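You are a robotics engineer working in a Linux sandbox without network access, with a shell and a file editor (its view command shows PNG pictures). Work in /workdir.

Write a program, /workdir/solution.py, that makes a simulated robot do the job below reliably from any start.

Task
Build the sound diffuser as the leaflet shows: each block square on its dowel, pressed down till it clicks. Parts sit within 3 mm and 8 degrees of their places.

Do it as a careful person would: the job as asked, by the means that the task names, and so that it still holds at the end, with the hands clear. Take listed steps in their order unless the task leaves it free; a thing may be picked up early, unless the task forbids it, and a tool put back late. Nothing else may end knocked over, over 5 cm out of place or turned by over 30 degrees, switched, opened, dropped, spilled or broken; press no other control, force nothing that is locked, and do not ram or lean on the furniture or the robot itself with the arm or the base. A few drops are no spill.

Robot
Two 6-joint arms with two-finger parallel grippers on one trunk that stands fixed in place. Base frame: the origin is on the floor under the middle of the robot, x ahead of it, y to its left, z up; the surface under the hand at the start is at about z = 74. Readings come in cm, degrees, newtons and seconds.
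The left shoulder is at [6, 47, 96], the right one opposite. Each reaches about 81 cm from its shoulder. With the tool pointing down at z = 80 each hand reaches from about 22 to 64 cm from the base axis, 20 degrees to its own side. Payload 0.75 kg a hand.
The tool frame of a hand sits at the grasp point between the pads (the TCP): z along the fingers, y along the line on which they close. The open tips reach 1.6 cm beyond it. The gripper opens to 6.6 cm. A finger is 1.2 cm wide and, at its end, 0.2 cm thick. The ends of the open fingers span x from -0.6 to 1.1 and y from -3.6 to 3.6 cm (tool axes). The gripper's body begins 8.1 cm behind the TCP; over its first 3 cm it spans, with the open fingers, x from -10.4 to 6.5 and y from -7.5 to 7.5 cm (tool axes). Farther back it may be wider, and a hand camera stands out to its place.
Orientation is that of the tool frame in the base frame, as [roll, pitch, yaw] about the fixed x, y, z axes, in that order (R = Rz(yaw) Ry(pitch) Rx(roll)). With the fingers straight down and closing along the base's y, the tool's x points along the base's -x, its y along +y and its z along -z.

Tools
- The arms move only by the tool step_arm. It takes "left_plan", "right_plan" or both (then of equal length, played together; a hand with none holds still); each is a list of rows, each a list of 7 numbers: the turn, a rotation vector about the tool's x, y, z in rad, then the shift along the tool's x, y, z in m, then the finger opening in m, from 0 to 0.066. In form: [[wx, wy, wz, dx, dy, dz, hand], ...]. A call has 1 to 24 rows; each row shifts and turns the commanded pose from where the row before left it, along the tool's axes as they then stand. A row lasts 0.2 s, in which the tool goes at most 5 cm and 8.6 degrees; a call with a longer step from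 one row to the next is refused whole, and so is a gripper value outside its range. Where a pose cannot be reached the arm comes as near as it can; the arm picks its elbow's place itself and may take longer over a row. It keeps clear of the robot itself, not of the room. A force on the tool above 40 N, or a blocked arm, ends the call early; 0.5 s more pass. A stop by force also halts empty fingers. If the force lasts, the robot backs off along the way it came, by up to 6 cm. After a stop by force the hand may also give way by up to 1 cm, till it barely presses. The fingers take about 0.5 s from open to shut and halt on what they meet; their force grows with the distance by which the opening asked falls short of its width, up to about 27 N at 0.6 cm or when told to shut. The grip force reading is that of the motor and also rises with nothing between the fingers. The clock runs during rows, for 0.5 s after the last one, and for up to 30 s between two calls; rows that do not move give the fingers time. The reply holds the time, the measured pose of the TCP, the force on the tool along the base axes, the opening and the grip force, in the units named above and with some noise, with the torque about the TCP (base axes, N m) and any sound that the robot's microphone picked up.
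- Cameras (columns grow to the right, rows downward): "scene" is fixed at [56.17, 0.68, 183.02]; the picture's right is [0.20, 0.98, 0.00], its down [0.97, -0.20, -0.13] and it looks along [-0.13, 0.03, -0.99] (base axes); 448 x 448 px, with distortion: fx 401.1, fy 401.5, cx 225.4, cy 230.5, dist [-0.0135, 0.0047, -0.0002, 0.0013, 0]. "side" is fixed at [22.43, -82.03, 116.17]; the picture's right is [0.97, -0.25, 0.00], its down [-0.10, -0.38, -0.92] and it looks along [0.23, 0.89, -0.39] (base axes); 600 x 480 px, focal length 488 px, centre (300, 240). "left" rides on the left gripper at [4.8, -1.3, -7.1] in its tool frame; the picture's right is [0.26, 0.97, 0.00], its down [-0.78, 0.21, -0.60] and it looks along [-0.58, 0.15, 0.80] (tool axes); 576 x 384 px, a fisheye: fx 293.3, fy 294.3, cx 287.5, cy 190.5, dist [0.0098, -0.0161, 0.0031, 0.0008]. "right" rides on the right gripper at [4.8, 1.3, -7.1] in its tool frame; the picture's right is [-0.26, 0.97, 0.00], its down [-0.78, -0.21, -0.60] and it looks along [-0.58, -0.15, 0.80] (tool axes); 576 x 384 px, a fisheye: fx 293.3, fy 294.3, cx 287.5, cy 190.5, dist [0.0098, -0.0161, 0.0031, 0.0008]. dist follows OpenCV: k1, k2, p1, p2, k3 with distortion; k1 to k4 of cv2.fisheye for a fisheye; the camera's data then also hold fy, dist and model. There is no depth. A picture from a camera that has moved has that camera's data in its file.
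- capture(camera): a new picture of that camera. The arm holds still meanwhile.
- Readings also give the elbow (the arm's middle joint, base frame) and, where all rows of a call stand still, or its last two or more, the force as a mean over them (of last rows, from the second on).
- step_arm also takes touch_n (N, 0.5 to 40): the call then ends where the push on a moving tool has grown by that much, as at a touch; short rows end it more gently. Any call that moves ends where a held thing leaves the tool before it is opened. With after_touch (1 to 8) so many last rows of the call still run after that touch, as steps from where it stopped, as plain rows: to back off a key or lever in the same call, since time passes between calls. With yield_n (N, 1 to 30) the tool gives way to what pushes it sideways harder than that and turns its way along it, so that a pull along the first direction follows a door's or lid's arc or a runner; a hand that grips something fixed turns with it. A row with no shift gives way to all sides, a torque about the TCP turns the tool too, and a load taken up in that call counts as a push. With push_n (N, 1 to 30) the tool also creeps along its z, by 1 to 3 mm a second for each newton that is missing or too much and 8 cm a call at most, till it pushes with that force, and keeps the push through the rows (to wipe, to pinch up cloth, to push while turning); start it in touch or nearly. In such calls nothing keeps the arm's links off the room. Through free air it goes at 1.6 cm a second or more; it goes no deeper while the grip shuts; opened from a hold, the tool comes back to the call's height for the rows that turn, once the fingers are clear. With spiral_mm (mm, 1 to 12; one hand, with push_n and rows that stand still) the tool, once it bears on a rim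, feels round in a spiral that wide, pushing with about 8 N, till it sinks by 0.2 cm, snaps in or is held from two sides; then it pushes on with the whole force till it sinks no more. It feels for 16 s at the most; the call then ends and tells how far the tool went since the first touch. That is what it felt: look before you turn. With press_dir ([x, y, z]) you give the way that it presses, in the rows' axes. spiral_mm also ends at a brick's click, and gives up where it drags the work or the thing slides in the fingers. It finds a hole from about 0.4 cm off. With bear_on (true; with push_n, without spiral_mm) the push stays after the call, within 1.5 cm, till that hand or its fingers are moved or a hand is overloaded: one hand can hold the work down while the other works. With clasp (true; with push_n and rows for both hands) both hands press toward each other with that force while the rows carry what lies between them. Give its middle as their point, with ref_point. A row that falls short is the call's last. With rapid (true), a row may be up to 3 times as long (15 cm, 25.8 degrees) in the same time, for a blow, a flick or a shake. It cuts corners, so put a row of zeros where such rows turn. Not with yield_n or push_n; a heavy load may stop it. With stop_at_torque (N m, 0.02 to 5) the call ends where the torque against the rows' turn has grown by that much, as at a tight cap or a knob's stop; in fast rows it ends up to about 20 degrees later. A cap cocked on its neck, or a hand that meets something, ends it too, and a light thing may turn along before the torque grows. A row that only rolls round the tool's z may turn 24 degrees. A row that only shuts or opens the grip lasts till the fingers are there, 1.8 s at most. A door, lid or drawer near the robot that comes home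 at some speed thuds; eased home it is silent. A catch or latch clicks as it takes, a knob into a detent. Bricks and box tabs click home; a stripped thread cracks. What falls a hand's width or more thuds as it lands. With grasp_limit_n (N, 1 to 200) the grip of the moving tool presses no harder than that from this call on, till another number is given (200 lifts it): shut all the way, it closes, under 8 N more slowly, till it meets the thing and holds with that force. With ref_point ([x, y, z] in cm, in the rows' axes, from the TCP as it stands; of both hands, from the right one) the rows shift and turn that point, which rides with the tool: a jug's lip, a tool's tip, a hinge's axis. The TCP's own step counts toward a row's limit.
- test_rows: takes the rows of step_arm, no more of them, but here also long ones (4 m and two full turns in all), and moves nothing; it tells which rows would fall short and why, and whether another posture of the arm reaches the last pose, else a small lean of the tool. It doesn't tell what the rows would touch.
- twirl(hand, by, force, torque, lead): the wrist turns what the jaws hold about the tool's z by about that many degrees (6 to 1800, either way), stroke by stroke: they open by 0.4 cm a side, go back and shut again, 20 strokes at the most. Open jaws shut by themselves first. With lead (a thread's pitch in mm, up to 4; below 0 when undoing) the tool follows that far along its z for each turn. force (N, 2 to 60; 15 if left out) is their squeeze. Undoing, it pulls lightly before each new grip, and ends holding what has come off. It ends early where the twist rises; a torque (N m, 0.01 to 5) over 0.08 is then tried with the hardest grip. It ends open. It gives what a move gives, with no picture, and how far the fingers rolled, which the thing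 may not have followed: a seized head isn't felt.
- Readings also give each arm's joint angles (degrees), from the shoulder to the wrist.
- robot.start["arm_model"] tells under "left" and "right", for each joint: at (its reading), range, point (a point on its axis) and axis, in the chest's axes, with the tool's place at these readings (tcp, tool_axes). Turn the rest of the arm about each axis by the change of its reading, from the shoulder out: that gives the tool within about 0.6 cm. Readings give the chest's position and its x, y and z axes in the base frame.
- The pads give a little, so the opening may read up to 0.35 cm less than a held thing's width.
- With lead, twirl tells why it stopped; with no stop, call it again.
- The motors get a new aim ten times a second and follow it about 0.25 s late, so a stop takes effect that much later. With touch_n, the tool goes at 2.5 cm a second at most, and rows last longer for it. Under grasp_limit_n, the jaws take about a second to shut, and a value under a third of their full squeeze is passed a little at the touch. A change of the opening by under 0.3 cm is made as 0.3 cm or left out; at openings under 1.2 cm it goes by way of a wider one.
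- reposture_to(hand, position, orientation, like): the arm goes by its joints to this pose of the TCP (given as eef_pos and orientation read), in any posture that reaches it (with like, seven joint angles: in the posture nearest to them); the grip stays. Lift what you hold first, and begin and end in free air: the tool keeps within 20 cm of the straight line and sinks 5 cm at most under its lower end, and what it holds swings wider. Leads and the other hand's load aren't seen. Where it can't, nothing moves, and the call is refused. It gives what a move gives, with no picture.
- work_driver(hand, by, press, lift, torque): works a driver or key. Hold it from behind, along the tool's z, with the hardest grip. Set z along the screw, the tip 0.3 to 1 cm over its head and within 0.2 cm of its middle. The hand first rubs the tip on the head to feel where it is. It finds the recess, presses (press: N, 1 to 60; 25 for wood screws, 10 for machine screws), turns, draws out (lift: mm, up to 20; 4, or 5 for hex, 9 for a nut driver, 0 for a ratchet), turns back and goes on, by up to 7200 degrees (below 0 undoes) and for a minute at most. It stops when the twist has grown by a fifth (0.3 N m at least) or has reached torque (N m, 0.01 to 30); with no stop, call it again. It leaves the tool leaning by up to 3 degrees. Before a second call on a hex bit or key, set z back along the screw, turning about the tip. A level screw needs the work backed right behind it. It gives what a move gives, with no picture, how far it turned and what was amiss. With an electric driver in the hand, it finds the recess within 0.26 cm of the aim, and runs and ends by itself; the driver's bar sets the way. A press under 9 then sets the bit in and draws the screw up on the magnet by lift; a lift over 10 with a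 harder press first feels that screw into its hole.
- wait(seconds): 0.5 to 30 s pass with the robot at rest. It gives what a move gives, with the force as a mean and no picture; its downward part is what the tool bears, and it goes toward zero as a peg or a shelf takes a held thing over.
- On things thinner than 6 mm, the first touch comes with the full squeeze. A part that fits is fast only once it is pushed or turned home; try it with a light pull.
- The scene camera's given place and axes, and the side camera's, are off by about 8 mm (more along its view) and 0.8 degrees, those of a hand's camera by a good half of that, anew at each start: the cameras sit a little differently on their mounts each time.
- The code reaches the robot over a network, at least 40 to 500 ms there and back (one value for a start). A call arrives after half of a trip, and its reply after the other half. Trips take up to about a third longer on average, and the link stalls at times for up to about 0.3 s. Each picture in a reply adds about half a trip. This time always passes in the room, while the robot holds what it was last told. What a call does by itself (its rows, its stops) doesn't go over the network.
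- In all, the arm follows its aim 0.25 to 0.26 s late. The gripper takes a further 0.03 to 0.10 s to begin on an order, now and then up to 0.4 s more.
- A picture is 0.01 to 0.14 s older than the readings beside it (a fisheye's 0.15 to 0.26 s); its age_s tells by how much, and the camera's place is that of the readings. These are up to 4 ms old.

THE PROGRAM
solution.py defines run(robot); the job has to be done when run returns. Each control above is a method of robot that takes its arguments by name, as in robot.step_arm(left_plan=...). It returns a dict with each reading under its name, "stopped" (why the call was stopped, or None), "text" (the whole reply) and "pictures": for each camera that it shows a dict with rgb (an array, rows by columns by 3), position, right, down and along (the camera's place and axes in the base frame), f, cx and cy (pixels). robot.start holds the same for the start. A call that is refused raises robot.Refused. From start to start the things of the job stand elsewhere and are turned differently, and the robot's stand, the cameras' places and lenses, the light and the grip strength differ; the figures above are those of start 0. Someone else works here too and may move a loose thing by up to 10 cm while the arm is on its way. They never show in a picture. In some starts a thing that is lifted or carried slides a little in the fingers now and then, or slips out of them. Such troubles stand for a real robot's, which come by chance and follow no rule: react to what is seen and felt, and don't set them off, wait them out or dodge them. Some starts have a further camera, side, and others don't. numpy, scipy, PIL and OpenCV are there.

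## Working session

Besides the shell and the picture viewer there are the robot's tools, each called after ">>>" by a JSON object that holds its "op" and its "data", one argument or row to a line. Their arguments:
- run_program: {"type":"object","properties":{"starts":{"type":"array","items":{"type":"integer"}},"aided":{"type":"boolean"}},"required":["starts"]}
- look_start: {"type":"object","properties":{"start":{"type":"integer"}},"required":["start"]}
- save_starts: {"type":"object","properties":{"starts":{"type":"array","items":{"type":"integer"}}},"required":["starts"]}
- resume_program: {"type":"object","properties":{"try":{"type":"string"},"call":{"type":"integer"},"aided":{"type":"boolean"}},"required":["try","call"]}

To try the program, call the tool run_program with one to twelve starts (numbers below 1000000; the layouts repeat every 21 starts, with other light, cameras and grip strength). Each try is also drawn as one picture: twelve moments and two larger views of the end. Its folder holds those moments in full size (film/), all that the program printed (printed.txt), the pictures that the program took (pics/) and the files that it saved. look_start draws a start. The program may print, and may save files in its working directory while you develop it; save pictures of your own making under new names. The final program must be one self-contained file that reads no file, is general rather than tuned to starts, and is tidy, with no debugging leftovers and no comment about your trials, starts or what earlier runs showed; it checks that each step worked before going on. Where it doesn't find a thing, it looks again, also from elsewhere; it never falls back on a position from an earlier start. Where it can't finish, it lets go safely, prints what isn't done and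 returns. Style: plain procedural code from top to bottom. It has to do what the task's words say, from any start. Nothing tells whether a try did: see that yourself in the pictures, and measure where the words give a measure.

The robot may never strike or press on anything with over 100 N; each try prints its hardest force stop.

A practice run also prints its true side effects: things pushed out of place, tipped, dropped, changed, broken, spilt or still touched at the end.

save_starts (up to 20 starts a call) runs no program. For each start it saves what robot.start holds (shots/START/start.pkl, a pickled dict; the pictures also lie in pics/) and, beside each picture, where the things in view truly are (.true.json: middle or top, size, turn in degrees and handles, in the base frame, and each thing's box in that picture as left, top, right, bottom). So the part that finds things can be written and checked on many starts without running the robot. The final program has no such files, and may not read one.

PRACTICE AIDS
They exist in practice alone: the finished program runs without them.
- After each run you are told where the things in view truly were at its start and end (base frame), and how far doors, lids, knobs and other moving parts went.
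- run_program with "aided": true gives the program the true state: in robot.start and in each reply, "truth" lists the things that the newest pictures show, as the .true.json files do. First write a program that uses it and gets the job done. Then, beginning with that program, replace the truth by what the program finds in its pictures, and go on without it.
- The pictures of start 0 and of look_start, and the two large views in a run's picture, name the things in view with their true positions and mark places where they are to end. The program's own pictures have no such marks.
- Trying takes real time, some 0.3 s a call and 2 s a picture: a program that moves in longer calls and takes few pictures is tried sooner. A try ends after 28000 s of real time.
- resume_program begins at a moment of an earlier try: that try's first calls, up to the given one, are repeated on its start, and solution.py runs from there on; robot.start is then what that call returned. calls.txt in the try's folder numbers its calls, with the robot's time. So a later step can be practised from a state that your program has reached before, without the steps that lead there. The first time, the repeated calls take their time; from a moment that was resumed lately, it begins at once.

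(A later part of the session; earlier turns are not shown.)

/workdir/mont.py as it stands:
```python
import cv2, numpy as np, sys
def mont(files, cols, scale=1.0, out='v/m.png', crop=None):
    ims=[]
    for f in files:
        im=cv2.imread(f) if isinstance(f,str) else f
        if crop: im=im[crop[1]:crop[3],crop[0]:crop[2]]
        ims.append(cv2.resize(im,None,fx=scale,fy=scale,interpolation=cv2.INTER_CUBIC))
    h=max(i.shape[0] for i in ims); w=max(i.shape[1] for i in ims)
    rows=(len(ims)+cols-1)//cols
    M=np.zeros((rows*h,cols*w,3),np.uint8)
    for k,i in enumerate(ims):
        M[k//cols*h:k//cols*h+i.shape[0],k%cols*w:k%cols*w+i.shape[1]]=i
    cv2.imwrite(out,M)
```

>>> {"op": "run_program", "data": {
  "starts": [236,237,238,239,240,241,242,243,244,245,246,247]
}}

```text
start 236: the program ran to its end; ended at 1178 s after 925 calls; force stops 0; side effects: none; picture: runs/026_start236/film.png
truly, at the start (base frame, cm): diffuser board middle [49.5, -3.0, 74.6], turned -90.0 degrees; cream diffuser block middle [58.7, 11.6, 75.2], turned -49.0 degrees; cream diffuser block middle [35.9, -20.5, 75.2], turned 179.0 degrees; cream diffuser block middle [30.4, -29.9, 75.2], turned 104.0 degrees; cream diffuser block middle [51.7, 10.8, 75.2], turned -88.0 degrees; orange diffuser block middle [34.3, 12.8, 76.0], turned 141.0 degrees; orange diffuser block middle [42.9, 12.0, 76.0], turned 21.0 degrees; orange diffuser block middle [45.5, 32.5, 76.0], turned 170.0 degrees; orange diffuser block middle [42.6, -28.7, 76.0], turned -64.0 degrees; teal diffuser block middle [56.3, 24.1, 76.0], turned -93.0 degrees; teal diffuser block middle [55.6, -23.5, 76.0], turned 179.0 degrees; teal diffuser block middle [66.1, 30.2, 76.0],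 turned 70.0 degrees; teal diffuser block middle [57.4, -17.2, 76.0], turned -8.0 degrees; brown diffuser block middle [32.0, -3.7, 76.0], turned 92.0 degrees; brown diffuser block middle [46.7, 23.1, 76.0], turned 35.0 degrees; brown diffuser block middle [33.3, -11.5, 76.0], turned 173.0 degrees
truly, at the end (base frame, cm): diffuser board middle [49.2, -3.5, 74.6], turned -91.0 degrees; cream diffuser block middle [45.7, -9.7, 76.5], turned -91.0 degrees; cream diffuser block middle [41.6, -5.4, 76.5], turned 89.0 degrees; cream diffuser block middle [54.3, -1.5, 76.5], turned 178.0 degrees; cream diffuser block middle [41.8, 3.0, 76.5], turned 180.0 degrees; orange diffuser block middle [45.9, -1.3, 77.7], turned 179.0 degrees; orange diffuser block middle [41.5, -9.6, 77.7], turned -91.0 degrees; orange diffuser block middle [50.2, 2.8, 77.7], turned 89.0 degrees; orange diffuser block middle [54.1, -9.9, 77.7], turned 89.0 degrees; teal diffuser block middle [54.4, 2.7, 79.0], turned 179.0 degrees; teal diffuser block middle [41.7, -1.2, 79.0], turned 179.0 degrees; teal diffuser block middle [45.8, -5.5, 79.0], turned -91.0 degrees; teal diffuser block middle [49.9, -9.8, 79.0], turned 179.0 degrees; brown diffuser block middle [54.2, -5.7, 80.2], turned 179.0 degrees; brown diffuser block middle [50.1, -1.4, 80.2], turned 87.0 degrees; brown diffuser block middle [46.0, 2.9, 80.2], turned 179.0 degrees
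all blocks have clicked home

start 237: the program ran to its end; ended at 1164 s after 818 calls; force stops 0; side effects: none; picture: runs/026_start237/film.png
truly, at the start (base frame, cm): diffuser board middle [49.5, 7.0, 74.6], turned -90.0 degrees; cream diffuser block middle [34.1, 30.8, 75.2], turned -153.0 degrees; cream diffuser block middle [59.5, -10.1, 75.2], turned 47.0 degrees; cream diffuser block middle [31.4, -17.5, 75.2], turned -58.0 degrees; cream diffuser block middle [32.1, 11.9, 75.2], turned 1.0 degrees; orange diffuser block middle [59.4, 31.3, 76.0], turned -95.0 degrees; orange diffuser block middle [62.2, 40.9, 76.0], turned 80.0 degrees; orange diffuser block middle [37.3, 23.1, 76.0], turned -179.0 degrees; orange diffuser block middle [29.2, -2.1, 76.0], turned 165.0 degrees; teal diffuser block middle [50.3, 42.5, 76.0], turned 163.0 degrees; teal diffuser block middle [45.3, -10.3, 76.0], turned 108.0 degrees; teal diffuser block middle [69.0, 32.9, 76.0], turned -176.0 degrees; teal diffuser block middle [38.5, -14.4, 76.0], turned 88.0 degrees; brown diffuser block middle [38.9, 42.2, 76.0], turned 71.0 degrees; brown diffuser block middle [50.1, 28.0, 76.0], turned 53.0 degrees; brown diffuser block middle [54.7, -24.1, 76.0], turned 45.0 degrees
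truly, at the end (base frame, cm): diffuser board middle [48.9, 7.1, 74.6], turned -91.0 degrees; cream diffuser block middle [45.6, 0.8, 76.5], turned -91.0 degrees; cream diffuser block middle [41.5, 13.4, 76.5], turned -1.0 degrees; cream diffuser block middle [41.4, 5.0, 76.5], turned -1.0 degrees; cream diffuser block middle [54.1, 9.1, 76.5], turned -91.0 degrees; orange diffuser block middle [41.4, 0.8, 77.7], turned 89.0 degrees; orange diffuser block middle [49.9, 13.3, 77.7], turned 179.0 degrees; orange diffuser block middle [54.0, 0.7, 77.7], turned 180.0 degrees; orange diffuser block middle [45.7, 9.2, 77.7], turned 179.0 degrees; teal diffuser block middle [41.5, 9.2, 79.0], turned 179.0 degrees; teal diffuser block middle [45.6, 5.0, 79.0], turned 90.0 degrees; teal diffuser block middle [49.8, 0.7, 79.0], turned 89.0 degrees; teal diffuser block middle [54.1, 13.3, 79.0], turned 179.0 degrees; brown diffuser block middle [49.9, 9.1, 80.2], turned 90.0 degrees; brown diffuser block middle [54.0, 4.9, 80.2], turned 179.0 degrees; brown diffuser block middle [45.7, 13.4, 80.2], turned 179.0 degrees
all blocks have clicked home

start 238: the program ran to its end; ended at 1214 s after 842 calls; force stops 0; side effects: none; picture: runs/026_start238/film.png
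truly, at the start (base frame, cm): diffuser board middle [49.5, 7.0, 74.6], turned -90.0 degrees; cream diffuser block middle [69.8, 37.4, 75.2], turned -168.0 degrees; cream diffuser block middle [31.9, 6.6, 75.2], turned 20.0 degrees; cream diffuser block middle [31.1, -2.5, 75.2], turned -44.0 degrees; cream diffuser block middle [42.4, -16.2, 75.2], turned 111.0 degrees; orange diffuser block middle [31.7, 26.8, 76.0], turned 111.0 degrees; orange diffuser block middle [38.7, 28.1, 76.0], turned 72.0 degrees; orange diffuser block middle [41.4, 39.5, 76.0], turned 157.0 degrees; orange diffuser block middle [43.3, -7.2, 76.0], turned -56.0 degrees; teal diffuser block middle [51.5, 29.6, 76.0], turned 1.0 degrees; teal diffuser block middle [54.7, -8.1, 76.0], turned -155.0 degrees; teal diffuser block middle [50.9, 38.7, 76.0], turned 42.0 degrees; teal diffuser block middle [57.9, -19.0, 76.0], turned 144.0 degrees; brown diffuser block middle [60.3, 20.6, 76.0], turned -62.0 degrees; brown diffuser block middle [43.0, 20.7, 76.0], turned 3.0 degrees; brown diffuser block middle [34.1, -13.4, 76.0], turned 81.0 degrees
truly, at the end (base frame, cm): diffuser board middle [49.8, 7.1, 74.6], turned -90.0 degrees; cream diffuser block middle [42.3, 13.4, 76.5], turned 179.0 degrees; cream diffuser block middle [54.9, 9.2, 76.5], turned -180.0 degrees; cream diffuser block middle [46.5, 0.8, 76.5], turned 180.0 degrees; cream diffuser block middle [42.3, 5.0, 76.5], turned -90.0 degrees; orange diffuser block middle [46.5, 9.2, 77.7], turned -179.0 degrees; orange diffuser block middle [54.9, 0.8, 77.7], turned -180.0 degrees; orange diffuser block middle [50.7, 13.4, 77.7], turned 89.0 degrees; orange diffuser block middle [42.3, 0.8, 77.7], turned -90.0 degrees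; teal diffuser block middle [42.3, 9.2, 79.0], turned 1.0 degrees; teal diffuser block middle [46.5, 5.0, 79.0], turned 180.0 degrees; teal diffuser block middle [50.7, 0.8, 79.0], turned 91.0 degrees; teal diffuser block middle [54.9, 13.4, 79.0], turned 90.0 degrees; brown diffuser block middle [46.5, 13.4, 80.2], turned 91.0 degrees; brown diffuser block middle [50.7, 9.2, 80.2], turned 91.0 degrees; brown diffuser block middle [54.9, 5.0, 80.2], turned 90.0 degrees
all blocks have clicked home

start 239: the program ran to its end; ended at 1298 s after 862 calls; force stops 0; side effects: none; picture: runs/026_start239/film.png
truly, at the start (base frame, cm): diffuser board middle [51.2, 6.9, 74.6], turned -84.0 degrees; cream diffuser block middle [30.9, 36.5, 75.2], turned 123.0 degrees; cream diffuser block middle [32.5, 3.3, 75.2], turned 5.0 degrees; cream diffuser block middle [35.8, -17.6, 75.2], turned -101.0 degrees; cream diffuser block middle [32.3, 10.4, 75.2], turned -91.0 degrees; orange diffuser block middle [58.2, 28.6, 76.0], turned 16.0 degrees; orange diffuser block middle [48.6, 24.0, 76.5], turned -93.0 degrees; orange diffuser block middle [56.4, 37.3, 76.0], turned -177.0 degrees; orange diffuser block middle [73.8, -19.5, 76.0], turned 53.0 degrees; teal diffuser block middle [35.2, 25.0, 76.0], turned 16.0 degrees; teal diffuser block middle [35.4, -9.5, 76.0], turned 126.0 degrees; teal diffuser block middle [47.6, 32.6, 76.0], turned -34.0 degrees; teal diffuser block middle [48.1, -19.7, 76.0], turned -60.0 degrees; brown diffuser block middle [45.1, 40.5, 76.0], turned -36.0 degrees; brown diffuser block middle [66.4, 43.6, 76.0], turned -141.0 degrees; brown diffuser block middle [50.5, -9.9, 76.0], turned 17.0 degrees
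truly, at the end (base frame, cm): diffuser board middle [50.9, 7.5, 74.6], turned -82.0 degrees; cream diffuser block middle [42.7, 12.7, 76.5], turned -83.0 degrees; cream diffuser block middle [55.7, 10.3, 76.5], turned 98.0 degrees; cream diffuser block middle [43.8, 4.4, 76.5], turned -82.0 degrees; cream diffuser block middle [48.5, 0.8, 76.5], turned 97.0 degrees; orange diffuser block middle [47.4, 9.1, 77.7], turned 98.0 degrees; orange diffuser block middle [56.8, 1.9, 77.7], turned -83.0 degrees; orange diffuser block middle [44.4, 0.2, 77.7], turned -173.0 degrees; orange diffuser block middle [51.0, 13.8, 77.7], turned 97.0 degrees; teal diffuser block middle [48.0, 5.0, 79.0], turned -172.0 degrees; teal diffuser block middle [52.7, 1.4, 79.0], turned -173.0 degrees; teal diffuser block middle [55.1, 14.4, 79.0], turned 98.0 degrees; teal diffuser block middle [43.2, 8.5, 79.0], turned -173.0 degrees; brown diffuser block middle [51.6, 9.7, 80.2], turned -172.0 degrees; brown diffuser block middle [56.3, 6.1, 80.2], turned 97.0 degrees; brown diffuser block middle [46.8, 13.3, 80.2], turned -173.0 degrees
all blocks have clicked home

start 240: the program ran to its end; ended at 1044 s after 857 calls; force stops 0; side effects: none; picture: runs/026_start240/film.png
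truly, at the start (base frame, cm): diffuser board middle [49.5, -3.0, 74.6], turned -90.0 degrees; cream diffuser block middle [42.1, 24.2, 75.2], turned -11.0 degrees; cream diffuser block middle [60.9, -29.4, 75.2], turned -50.0 degrees; cream diffuser block middle [30.6, -25.5, 75.2], turned -103.0 degrees; cream diffuser block middle [70.3, -28.4, 75.2], turned -26.0 degrees; orange diffuser block middle [49.2, 27.9, 76.0], turned -27.0 degrees; orange diffuser block middle [46.6, 12.3, 76.0], turned 138.0 degrees; orange diffuser block middle [31.9, -5.1, 76.0], turned -11.0 degrees; orange diffuser block middle [51.5, -19.8, 76.0], turned -147.0 degrees; teal diffuser block middle [39.4, 34.8, 76.0], turned 50.0 degrees; teal diffuser block middle [31.2, -17.2, 76.0], turned -19.0 degrees; teal diffuser block middle [35.9, 15.0, 76.0], turned -172.0 degrees; teal diffuser block middle [32.8, -34.8, 76.0], turned 117.0 degrees; brown diffuser block middle [58.6, 18.4, 76.0], turned -104.0 degrees; brown diffuser block middle [59.9, 34.9, 76.0], turned -142.0 degrees; brown diffuser block middle [41.4, -19.5, 76.0], turned -93.0 degrees
truly, at the end (base frame, cm): diffuser board middle [49.2, -3.0, 74.6], turned -88.0 degrees; cream diffuser block middle [41.5, 3.1, 76.5], turned -88.0 degrees; cream diffuser block middle [54.2, -0.8, 76.5], turned -88.0 degrees; cream diffuser block middle [41.8, -5.3, 76.5], turned 91.0 degrees; cream diffuser block middle [46.1, -9.4, 76.5], turned 1.0 degrees; orange diffuser block middle [49.9, 3.3, 77.7], turned 91.0 degrees; orange diffuser block middle [45.9, -1.0, 77.7], turned -178.0 degrees; orange diffuser block middle [54.5, -9.2, 77.7], turned -89.0 degrees; orange diffuser block middle [41.9, -9.5, 77.7], turned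 -90.0 degrees; teal diffuser block middle [54.1, 3.4, 79.0], turned -178.0 degrees; teal diffuser block middle [50.3, -9.3, 79.0], turned -89.0 degrees; teal diffuser block middle [41.7, -1.1, 79.0], turned -179.0 degrees; teal diffuser block middle [46.0, -5.2, 79.0], turned -178.0 degrees; brown diffuser block middle [45.7, 3.2, 80.2], turned 92.0 degrees; brown diffuser block middle [50.1, -0.9, 80.2], turned 91.0 degrees; brown diffuser block middle [54.4, -5.0, 80.2], turned -178.0 degrees
all blocks have clicked home

start 241: the program ran to its end; ended at 1398 s after 906 calls; force stops 0; side effects: none; picture: runs/026_start241/film.png
truly, at the start (base frame, cm): diffuser board middle [46.5, 13.2, 74.6], turned -3.0 degrees; cream diffuser block middle [49.4, 36.0, 75.2], turned -40.0 degrees; cream diffuser block middle [31.8, 17.3, 75.2], turned 86.0 degrees; cream diffuser block middle [59.8, -9.4, 75.2], turned 165.0 degrees; cream diffuser block middle [31.1, 0.2, 75.2], turned -128.0 degrees; orange diffuser block middle [31.8, 9.6, 76.0], turned -178.0 degrees; orange diffuser block middle [36.5, 48.9, 76.0], turned 146.0 degrees; orange diffuser block middle [60.8, 13.9, 76.0], turned 70.0 degrees; orange diffuser block middle [45.8, -1.9, 76.0], turned 168.0 degrees; teal diffuser block middle [59.0, 33.8, 76.0], turned -34.0 degrees; teal diffuser block middle [33.3, -13.8, 76.0], turned -107.0 degrees; teal diffuser block middle [46.7, 45.2, 76.0], turned 86.0 degrees; teal diffuser block middle [56.4, -18.8, 76.0], turned -77.0 degrees; brown diffuser block middle [39.1, 30.8, 76.0], turned 161.0 degrees; brown diffuser block middle [57.4, 46.3, 76.0], turned 151.0 degrees; brown diffuser block middle [48.8, -9.4, 76.0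], turned -162.0 degrees
truly, at the end (base frame, cm): diffuser board middle [46.9, 12.8, 74.6], turned -4.0 degrees; cream diffuser block middle [40.1, 5.7, 76.5], turned 86.0 degrees; cream diffuser block middle [48.5, 5.1, 76.5], turned -4.0 degrees; cream diffuser block middle [45.1, 18.0, 76.5], turned 176.0 degrees; cream diffuser block middle [53.0, 9.1, 76.5], turned -94.0 degrees; orange diffuser block middle [44.6, 9.6, 77.7], turned 176.0 degrees; orange diffuser block middle [53.5, 17.5, 77.7], turned 86.0 degrees; orange diffuser block middle [40.7, 14.1, 77.7], turned 87.0 degrees; orange diffuser block middle [52.7, 4.9, 77.7], turned 86.0 degrees; teal diffuser block middle [40.9, 18.3, 79.0], turned 86.0 degrees; teal diffuser block middle [48.8, 9.3, 79.0], turned -94.0 degrees; teal diffuser block middle [53.3, 13.3, 79.0], turned -93.0 degrees; teal diffuser block middle [44.3, 5.4, 79.0], turned -94.0 degrees; brown diffuser block middle [40.4, 9.9, 80.2], turned 177.0 degrees; brown diffuser block middle [49.3, 17.7, 80.2], turned 85.0 degrees; brown diffuser block middle [44.9, 13.8, 80.2], turned -93.0 degrees
all blocks have clicked home

start 242: the program ran to its end; ended at 2657 s after 1094 calls; force stops 0; side effects: diffuser block6 on the floor; picture: runs/026_start242/film.png
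truly, at the start (base frame, cm): diffuser board middle [49.5, 7.0, 74.6], turned -90.0 degrees; cream diffuser block middle [32.5, 20.6, 75.2], turned -119.0 degrees; cream diffuser block middle [37.9, -11.8, 75.2], turned 96.0 degrees; cream diffuser block middle [50.8, -19.5, 75.2], turned 69.0 degrees; cream diffuser block middle [33.1, 2.4, 75.2], turned 64.0 degrees; orange diffuser block middle [32.7, 30.9, 76.0], turned -41.0 degrees; orange diffuser block middle [62.2, 35.2, 76.0], turned -12.0 degrees; orange diffuser block middle [31.8, 10.6, 76.0], turned -156.0 degrees; orange diffuser block middle [46.2, -11.8, 76.0], turned -74.0 degrees; teal diffuser block middle [49.8, 23.9, 76.0], turned -145.0 degrees; teal diffuser block middle [43.3, -25.6, 76.0], turned 86.0 degrees; teal diffuser block middle [59.5, 23.9, 76.0], turned -66.0 degrees; teal diffuser block middle [54.3, -7.7, 76.0], turned -174.0 degrees; brown diffuser block middle [40.5, 23.7, 76.0], turned 86.0 degrees; brown diffuser block middle [44.5, 35.9, 76.0], turned 92.0 degrees; brown diffuser block middle [68.0, -19.9, 76.0], turned 22.0 degrees
truly, at the end (base frame, cm): diffuser board middle [50.0, 7.0, 74.6], turned -89.0 degrees; cream diffuser block middle [55.1, 9.2, 76.5], turned -88.0 degrees; cream diffuser block middle [42.4, 13.1, 76.5], turned 91.0 degrees; cream diffuser block middle [42.6, 4.7, 76.5], turned 91.0 degrees; cream diffuser block middle [46.9, 0.6, 76.5], turned 91.0 degrees; orange diffuser block middle [42.7, 0.5, 77.7], turned -179.0 degrees; orange diffuser block middle [50.8, 13.3, 77.7], turned 92.0 degrees; orange diffuser block middle [20.2, 47.5, 2.5], turned 26.0 degrees; orange diffuser block middle [55.3, 0.8, 77.7], turned 178.0 degrees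; teal diffuser block middle [49.8, 23.9, 76.0], turned -145.0 degrees; teal diffuser block middle [43.3, -25.6, 76.0], turned 86.0 degrees; teal diffuser block middle [59.5, 23.9, 76.0], turned -66.0 degrees; teal diffuser block middle [54.3, -7.7, 76.0], turned -174.0 degrees; brown diffuser block middle [40.5, 23.7, 76.0], turned 86.0 degrees; brown diffuser block middle [44.5, 35.9, 76.0], turned 92.0 degrees; brown diffuser block middle [68.0, -19.9, 76.0], turned 22.0 degrees
not done: the teal block in row 1, column 1
not done: the brown block in row 1, column 3
not done: the brown block in row 2, column 2
not done: the teal block in row 2, column 4
not done: the brown block in row 3, column 1
not done: the orange block in row 3, column 2
not done: the teal block in row 3, column 3
not done: the teal block in row 4, column 2
last setback: no orange block can be taken

start 243: the program ran to its end; ended at 2797 s after 1233 calls; force stops 0; side effects: none; picture: runs/026_start243/film.png
truly, at the start (base frame, cm): diffuser board middle [49.5, -3.0, 74.6], turned -90.0 degrees; cream diffuser block middle [41.7, 28.3, 75.2], turned -25.0 degrees; cream diffuser block middle [47.7, -31.0, 75.2], turned -88.0 degrees; cream diffuser block middle [33.8, -28.9, 75.2], turned -125.0 degrees; cream diffuser block middle [34.9, -4.3, 75.2], turned 2.0 degrees; orange diffuser block middle [31.5, 25.4, 76.0], turned 176.0 degrees; orange diffuser block middle [54.6, 13.7, 76.0], turned 127.0 degrees; orange diffuser block middle [31.8, 15.3, 76.0], turned -139.0 degrees; orange diffuser block middle [42.4, -21.9, 76.0], turned -151.0 degrees; teal diffuser block middle [44.3, 37.2, 76.0], turned 163.0 degrees; teal diffuser block middle [31.2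, -10.5, 76.0], turned -3.0 degrees; teal diffuser block middle [45.7, 18.8, 76.0], turned -72.0 degrees; teal diffuser block middle [52.8, -17.5, 76.0], turned -16.0 degrees; brown diffuser block middle [68.1, 25.4, 76.0], turned -4.0 degrees; brown diffuser block middle [33.4, 4.8, 76.0], turned -52.0 degrees; brown diffuser block middle [63.8, -34.8, 76.0], turned 115.0 degrees
truly, at the end (base frame, cm): diffuser board middle [49.2, -3.0, 74.6], turned -91.0 degrees; cream diffuser block middle [41.8, 3.5, 76.5], turned 180.0 degrees; cream diffuser block middle [41.7, -4.9, 76.5], turned -91.0 degrees; cream diffuser block middle [54.3, -0.9, 76.5], turned -91.0 degrees; cream diffuser block middle [45.8, -9.2, 76.5], turned 0.0 degrees; orange diffuser block middle [45.9, -0.8, 77.7], turned 179.0 degrees; orange diffuser block middle [41.6, -9.1, 77.7], turned -91.0 degrees; orange diffuser block middle [54.2, -9.3, 77.7], turned -91.0 degrees; orange diffuser block middle [50.2, 3.3, 77.7], turned -90.0 degrees; teal diffuser block middle [10.6, -15.9, 6.6], turned -164.0 degrees; teal diffuser block middle [41.7, -0.7, 79.0], turned 179.0 degrees; teal diffuser block middle [54.4, 3.3, 79.0], turned 89.0 degrees; teal diffuser block middle [50.0, -9.3, 79.0], turned -90.0 degrees; brown diffuser block middle [68.1, 25.4, 76.0], turned -4.0 degrees; brown diffuser block middle [33.4, 4.8, 76.0], turned -52.0 degrees; brown diffuser block middle [63.8, -34.8, 76.0], turned 115.0 degrees
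not done: the brown block in row 1, column 3
not done: the brown block in row 2, column 2
not done: the brown block in row 3, column 1
not done: the teal block in row 3, column 3
last setback: no teal block can be taken

start 244: the program ran to its end; ended at 1088 s after 818 calls; force stops 0; side effects: none; picture: runs/026_start244/film.png
truly, at the start (base frame, cm): diffuser board middle [49.5, -3.0, 74.6], turned -90.0 degrees; cream diffuser block middle [33.8, 3.2, 75.2], turned -59.0 degrees; cream diffuser block middle [34.9, -4.5, 75.2], turned -80.0 degrees; cream diffuser block middle [36.5, -29.6, 75.2], turned -51.0 degrees; cream diffuser block middle [31.1, -12.2, 75.2], turned 155.0 degrees; orange diffuser block middle [42.0, 36.7, 76.0], turned 61.0 degrees; orange diffuser block middle [33.2, 10.9, 76.0], turned 138.0 degrees; orange diffuser block middle [52.5, 11.6, 76.0], turned -57.0 degrees; orange diffuser block middle [42.2, -18.0, 76.0], turned 71.0 degrees; teal diffuser block middle [33.0, 22.6, 76.0], turned -79.0 degrees; teal diffuser block middle [32.8, -21.3, 76.0], turned -157.0 degrees; teal diffuser block middle [52.5, 23.3, 76.0], turned 80.0 degrees; teal diffuser block middle [50.8, -19.8, 76.0], turned 106.0 degrees; brown diffuser block middle [41.6, 18.3, 76.0], turned -72.0 degrees; brown diffuser block middle [61.7, 26.4, 76.0], turned 91.0 degrees; brown diffuser block middle [48.8, -34.5, 76.0], turned 107.0 degrees
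truly, at the end (base frame, cm): diffuser board middle [49.2, -2.9, 74.6], turned -89.0 degrees; cream diffuser block middle [41.6, 3.3, 76.5], turned 1.0 degrees; cream diffuser block middle [54.3, -0.7, 76.5], turned -88.0 degrees; cream diffuser block middle [41.7, -5.1, 76.5], turned -179.0 degrees; cream diffuser block middle [46.0, -9.2, 76.5], turned -89.0 degrees; orange diffuser block middle [50.0, 3.4, 77.7], turned -180.0 degrees; orange diffuser block middle [45.9, -0.8, 77.7], turned -180.0 degrees; orange diffuser block middle [41.8, -9.3, 77.7], turned -90.0 degrees; orange diffuser block middle [54.4, -9.1, 77.7], turned -180.0 degrees; teal diffuser block middle [41.7, -0.9, 79.0], turned 91.0 degrees; teal diffuser block middle [45.9, -5.0, 79.0], turned -179.0 degrees; teal diffuser block middle [54.2, 3.5, 79.0], turned 91.0 degrees; teal diffuser block middle [50.2, -9.2, 79.0], turned -179.0 degrees; brown diffuser block middle [45.8, 3.4, 80.2], turned -179.0 degrees; brown diffuser block middle [50.1, -0.8, 80.2], turned 91.0 degrees; brown diffuser block middle [54.3, -4.9, 80.2], turned -179.0 degrees
all blocks have clicked home

start 245: the program ran to its end; ended at 1124 s after 803 calls; force stops 0; side effects: none; picture: runs/026_start245/film.png
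truly, at the start (base frame, cm): diffuser board middle [46.1, -3.6, 74.6], turned -99.0 degrees; cream diffuser block middle [39.5, 13.6, 75.2], turned 91.0 degrees; cream diffuser block middle [37.2, -25.9, 75.2], turned -85.0 degrees; cream diffuser block middle [36.5, -19.0, 75.2], turned 91.0 degrees; cream diffuser block middle [71.6, -29.9, 75.2], turned -47.0 degrees; orange diffuser block middle [53.0, 20.4, 76.0], turned 177.0 degrees; orange diffuser block middle [56.5, 27.6, 76.0], turned -7.0 degrees; orange diffuser block middle [30.7, 27.7, 76.0], turned 113.0 degrees; orange diffuser block middle [30.0, -14.1, 76.0], turned -106.0 degrees; teal diffuser block middle [39.8, 22.9, 76.0], turned 3.0 degrees; teal diffuser block middle [51.2, -20.8, 76.0], turned 179.0 degrees; teal diffuser block middle [60.5, 18.2, 76.0], turned 78.0 degrees; teal diffuser block middle [29.5, -35.6, 76.0], turned 99.0 degrees; brown diffuser block middle [72.9, 29.4, 76.0], turned 98.0 degrees; brown diffuser block middle [39.6, 33.6, 76.0], turned -157.0 degrees; brown diffuser block middle [46.2, -32.1, 76.0], turned 83.0 degrees
truly, at the end (base frame, cm): diffuser board middle [46.1, -4.0, 74.6], turned -98.0 degrees; cream diffuser block middle [39.6, 3.4, 76.5], turned -9.0 degrees; cream diffuser block middle [38.3, -5.0, 76.5], turned -99.0 degrees; cream diffuser block middle [51.4, -2.7, 76.5], turned 81.0 degrees; cream diffuser block middle [41.9, -9.7, 76.5], turned -9.0 degrees; orange diffuser block middle [43.1, -1.4, 77.7], turned 170.0 degrees; orange diffuser block middle [50.2, -11.0, 77.7], turned -99.0 degrees; orange diffuser block middle [37.7, -9.1, 77.7], turned 172.0 degrees; orange diffuser block middle [47.9, 2.1, 77.7], turned -98.0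 degrees; teal diffuser block middle [38.9, -0.8, 79.0], turned 171.0 degrees; teal diffuser block middle [52.0, 1.5, 79.0], turned -97.0 degrees; teal diffuser block middle [46.0, -10.3, 79.0], turned -98.0 degrees; teal diffuser block middle [42.5, -5.6, 79.0], turned -98.0 degrees; brown diffuser block middle [43.7, 2.7, 80.2], turned 82.0 degrees; brown diffuser block middle [47.3, -2.0, 80.2], turned 80.0 degrees; brown diffuser block middle [50.8, -6.8, 80.2], turned -99.0 degrees
all blocks have clicked home

start 246: the program ran to its end; ended at 1266 s after 950 calls; force stops 0; side effects: none; picture: runs/026_start246/film.png
truly, at the start (base frame, cm): diffuser board middle [46.9, 6.3, 74.6], turned -79.0 degrees; cream diffuser block middle [36.1, 40.2, 75.2], turned -102.0 degrees; cream diffuser block middle [46.0, -25.1, 75.2], turned -32.0 degrees; cream diffuser block middle [34.2, -15.7, 75.2], turned -177.0 degrees; cream diffuser block middle [35.7, -24.3, 75.2], turned -179.0 degrees; orange diffuser block middle [49.9, 25.5, 76.0], turned 19.0 degrees; orange diffuser block middle [32.4, 24.2, 76.0], turned 69.0 degrees; orange diffuser block middle [40.3, 24.3, 76.0], turned -56.0 degrees; orange diffuser block middle [42.3, -16.2, 76.0], turned -21.0 degrees; teal diffuser block middle [44.6, 34.6, 76.0], turned -99.0 degrees; teal diffuser block middle [55.6, -24.8, 76.0], turned 122.0 degrees; teal diffuser block middle [67.1, 36.6, 76.0], turned 25.0 degrees; teal diffuser block middle [55.0, -10.1, 76.0], turned -20.0 degrees; brown diffuser block middle [56.8, 24.1, 79.0], turned -101.0 degrees; brown diffuser block middle [58.8, 31.6, 79.0], turned -91.0 degrees; brown diffuser block middle [67.7, -18.8, 76.0],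 turned 139.0 degrees
truly, at the end (base frame, cm): diffuser board middle [46.9, 6.6, 74.6], turned -81.0 degrees; cream diffuser block middle [44.7, -0.1, 76.5], turned 99.0 degrees; cream diffuser block middle [38.4, 11.6, 76.5], turned 9.0 degrees; cream diffuser block middle [51.6, 9.5, 76.5], turned -170.0 degrees; cream diffuser block middle [39.8, 3.3, 76.5], turned 100.0 degrees; orange diffuser block middle [46.7, 13.0, 77.7], turned 10.0 degrees; orange diffuser block middle [43.3, 8.2, 77.7], turned -171.0 degrees; orange diffuser block middle [52.9, 1.3, 77.7], turned 100.0 degrees; orange diffuser block middle [40.5, -0.8, 77.7], turned -80.0 degrees; teal diffuser block middle [44.0, 4.0, 79.0], turned 99.0 degrees; teal diffuser block middle [48.8, 0.6, 79.0], turned -170.0 degrees; teal diffuser block middle [39.1, 7.5, 79.0], turned 9.0 degrees; teal diffuser block middle [50.9, 13.7, 79.0], turned -172.0 degrees; brown diffuser block middle [47.4, 8.9, 80.2], turned 9.0 degrees; brown diffuser block middle [52.3, 5.4, 80.2], turned -82.0 degrees; brown diffuser block middle [42.6, 12.3, 80.2], turned -171.0 degrees
all blocks have clicked home

start 247: the program ran to its end; ended at 1321 s after 816 calls; force stops 0; side effects: none; picture: runs/026_start247/film.png
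truly, at the start (base frame, cm): diffuser board middle [44.5, 2.0, 74.6], turned -90.0 degrees; cream diffuser block middle [31.9, 18.9, 75.2], turned 77.0 degrees; cream diffuser block middle [28.1, 2.5, 75.2], turned -83.0 degrees; cream diffuser block middle [39.8, -28.0, 75.2], turned -148.0 degrees; cream diffuser block middle [37.0, -12.6, 75.2], turned 176.0 degrees; orange diffuser block middle [54.8, 18.7, 76.0], turned -135.0 degrees; orange diffuser block middle [28.7, 31.5, 76.0], turned 83.0 degrees; orange diffuser block middle [40.3, 34.2, 76.0], turned -70.0 degrees; orange diffuser block middle [39.9, -20.0, 76.0], turned 169.0 degrees; teal diffuser block middle [52.2, -12.0, 76.0], turned 156.0 degrees; teal diffuser block middle [28.8, -30.4, 76.0], turned 75.0 degrees; teal diffuser block middle [63.1, 30.2, 76.0], turned 162.0 degrees; teal diffuser block middle [30.3, -18.1, 76.0], turned -95.0 degrees; brown diffuser block middle [42.8, 24.9, 76.0], turned -169.0 degrees; brown diffuser block middle [50.8, 35.2, 76.0], turned 58.0 degrees; brown diffuser block middle [53.8, -23.1, 76.0], turned -170.0 degrees
truly, at the end (base frame, cm): diffuser board middle [44.8, 2.0, 74.6], turned -90.0 degrees; cream diffuser block middle [37.3, 8.3, 76.5], turned 90.0 degrees; cream diffuser block middle [49.9, 4.1, 76.5], turned 90.0 degrees; cream diffuser block middle [37.3, -0.1, 76.5], turned 179.0 degrees; cream diffuser block middle [41.5, -4.3, 76.5], turned -180.0 degrees; orange diffuser block middle [45.7, 8.3, 77.7], turned 91.0 degrees; orange diffuser block middle [41.5, 4.1, 77.7], turned 89.0 degrees; orange diffuser block middle [37.3, -4.3, 77.7], turned 179.0 degrees; orange diffuser block middle [49.9, -4.3, 77.7], turned -90.0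 degrees; teal diffuser block middle [37.3, 4.1, 79.0], turned 180.0 degrees; teal diffuser block middle [41.5, -0.1, 79.0], turned -90.0 degrees; teal diffuser block middle [45.7, -4.3, 79.0], turned 90.0 degrees; teal diffuser block middle [49.9, 8.3, 79.0], turned 90.0 degrees; brown diffuser block middle [49.9, -0.1, 80.2], turned 88.0 degrees; brown diffuser block middle [45.7, 4.1, 80.2], turned 90.0 degrees; brown diffuser block middle [41.5, 8.3, 80.2], turned -180.0 degrees
all blocks have clicked home
```

```bash
cd /workdir; for s in 242 243; do ls runs/026_start$s; ls runs/026_start$s/pics | wc -l; ls runs/026_start$s/film; done; cat rp.py; cat dev.py | head -80
```

```text
calls.txt
film
film.png
pics
printed.txt
solution.py
734
00_0s.png
01_203s.png
02_544s.png
03_944s.png
04_1179s.png
05_1432s.png
06_1715s.png
07_1900s.png
08_2076s.png
09_2282s.png
10_2462s.png
11_2657s.png
calls.txt
film
film.png
pics
printed.txt
solution.py
754
00_0s.png
01_232s.png
02_544s.png
03_997s.png
04_1236s.png
05_1533s.png
06_1735s.png
07_2099s.png
08_2202s.png
09_2394s.png
10_2591s.png
11_2797s.png
# replay looks a..b of a run with the current src on one persistent world: folder a b
from dev import *
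import sys,time
say=print
load_src(globals())
F,a,b=sys.argv[1],int(sys.argv[2]),int(sys.argv[3]);L=read_log(F);W=None;ims=[]
for n in range(a,b+1):
    w,src,pic=restore(F,n,L)
    if W is None: W=w
    else:
        for A,B in zip(W['arms'],w['arms']):
            for k in('q','sense','way','width','opening'): A[k]=B[k]
    src=W['scene'] if src['name']=='scene' else W['arms'][HANDS.index(src['name'])]
    t0=time.time();before={t['number']:t['state'] for t in W['things']};r=digest(W,src,pic)
    tr=[l for l in L if l['what']=='look' and l['n']==n][0]['truth'] or []
    print('[%d]'%n,src['name'],'%.1fs'%(time.time()-t0),'lost',[t['kind'] for t in lost(W)],'wrong',r['wrong'],'vague',r['vague'])
    for t in W['things']:
        if t['state']=='loose' and t['kind']!='board' and(before[t['number']]=='lost' or not t['sure'] or not t['level']):
            c=[x for x in tr if x['name'].startswith(t['kind'])]
            x=min(c,key=lambda x:np.linalg.norm(np.array(x['centre'])-t['T'][:3,3])) if c else {}
            print('    #%d'%t['number'],t['kind'],t['T'][:3,3],t['T'][:3,2],'level',t['level'],'sure',t['sure'],'hole %.1f'%t['hole'],'| truth',x.get('centre'),x.get('tilt'),x.get('yaw'))
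    ims.append(cv2.resize(draw(r['view'],1),(576,384)) if src['name']!='scene' else cv2.copyMakeBorder(draw(r['view'],1)[64:],0,0,0,128,0))
mont(ims[-9:],3,1.0,'v/a.png')
import pickle, json, glob, numpy as np, cv2
from mont import mont
def load_src(G):
    G.setdefault('DBG',{});G.setdefault('say',lambda *a:None);G.setdefault('report',lambda *a:None);G.setdefault('snapshot',lambda *a,**k:None);G.setdefault('dump',lambda **k:None);G.setdefault('deg',lambda g:np.r_[g[:3]*10,np.degrees(g[3:])].round(1))
    for f in sorted(glob.glob('/workdir/src/*.py')):
        exec(compile(open(f).read(),f,'exec'),G)
def shot(i):
    s=pickle.load(open('/workdir/shots/%d/start.pkl'%i,'rb'))
    T={}
    for c in s['pictures']:
        for t in json.load(open('/workdir/shots/%d/pics/000_%s.true.json'%(i,c)))['things']:
            T[(t['name'],tuple(t['centre']))]=t
    return s,list(T.values())
def truth_pose(t):
    from scipy.spatial.transform import Rotation as R
    T=np.eye(4);T[:3,3]=t['centre']
    if t['tilt']>45:
        T[:3,:3]=R.from_euler('ZY',[t['yaw'],t['tilt']],degrees=True).as_matrix()
    else:
        T[:3,:3]=R.from_euler('z',t['yaw'],degrees=True).as_matrix()
    return T
np.set_printoptions(precision=2,suppress=True,linewidth=160)
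def draw(view,scale=2,G=None):
    im=cv2.resize(view['pic']['rgb'][...,::-1],None,fx=scale,fy=scale,interpolation=cv2.INTER_CUBIC)
    c,_=cv2.findContours(view['mask'],cv2.RETR_LIST,cv2.CHAIN_APPROX_NONE)
    for k in c: cv2.polylines(im,[np.int32((k+.5)*scale)],True,(255,120,0),1)
    if 'edges' in view:
        for uv,g,ok in zip(*view['edges']):
            cv2.circle(im,tuple(np.int32(((uv+.5)*scale-.5)*16)),16,(0,255,0) if ok else (0,0,255),-1,cv2.LINE_AA,4)
    return im
KC=np.array([[60,60,60],[0,140,200],[200,255,255],[0,60,255],[200,200,0],[200,0,160]])
def kinds_img(view): return (view['kinds']@KC).astype(np.uint8)
def truth_bodies(T,G):
    B=[]
    for t in T:
        k=t['name'].split()[0]
        if k=='diffuser':
            R=G['rz'](np.radians(t['yaw']+90.));B.insert(0,G['make_board'](G['frame'](R,np.array(t['centre'])+R@[-1.2,0,0])))
        else:
            P=truth_pose(t)
            if k=='cream' and abs(P[2,3]-75.2)<.11: P[2,3]=75.25
            B.append(G['make_block'](k,P))
    return B
def read_log(folder):
    L=[]
    with open(folder+'/log.pkl','rb') as f:
        while True:
            try: L.append(pickle.load(f))
            except EOFError: return L
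def all_truth(L):
    T={}
    for l in L:
        for t in (l.get('truth') or l.get('start',{}).get('truth',[])): T[(t['name'],tuple(np.round(np.array(t['centre'])/2)))]=t
    return list(T.values())
def run_pics(folder): return sorted([f for f in glob.glob(folder+'/pics/*.png') if '/000_' not in f],key=lambda f:int(f.split('/')[-1].split('_')[0]))
def load_pic(f):
    p=json.load(open(f[:-4]+'.json'));p['rgb']=cv2.imread(f)[...,::-1].copy();return p
class Fake:
    def __init__(s,folder): s.start={'pictures':{c:load_pic(folder+'/pics/000_%s.png'%c) for c in('scene','left','right')}}
def restore(folder,n,L=None):
    "world, source, pic as they were before look n"
    import zlib,copy
    e=copy.deepcopy([l for l in (L or read_log(folder)) if l['what']=='before' and l['n']==n][0]);w=e['world']
    w['ground']=np.frombuffer(zlib.decompress(w['ground']),np.int8).reshape(328,608)/30.;w['robot']=Fake(folder)
    by={a['name']:a for a in w['arms']};w['busy']=by.get(w['busy']);by['scene']=w['scene'];w['views']=[];w.setdefault('failed',[])
    return w,by[e['source']],dict(e['pic'],rgb=cv2.imread(run_pics(folder)[n])[...,::-1].copy())
def wrap(a,period=2*np.pi): return (a+period/2)%period-period/2
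```

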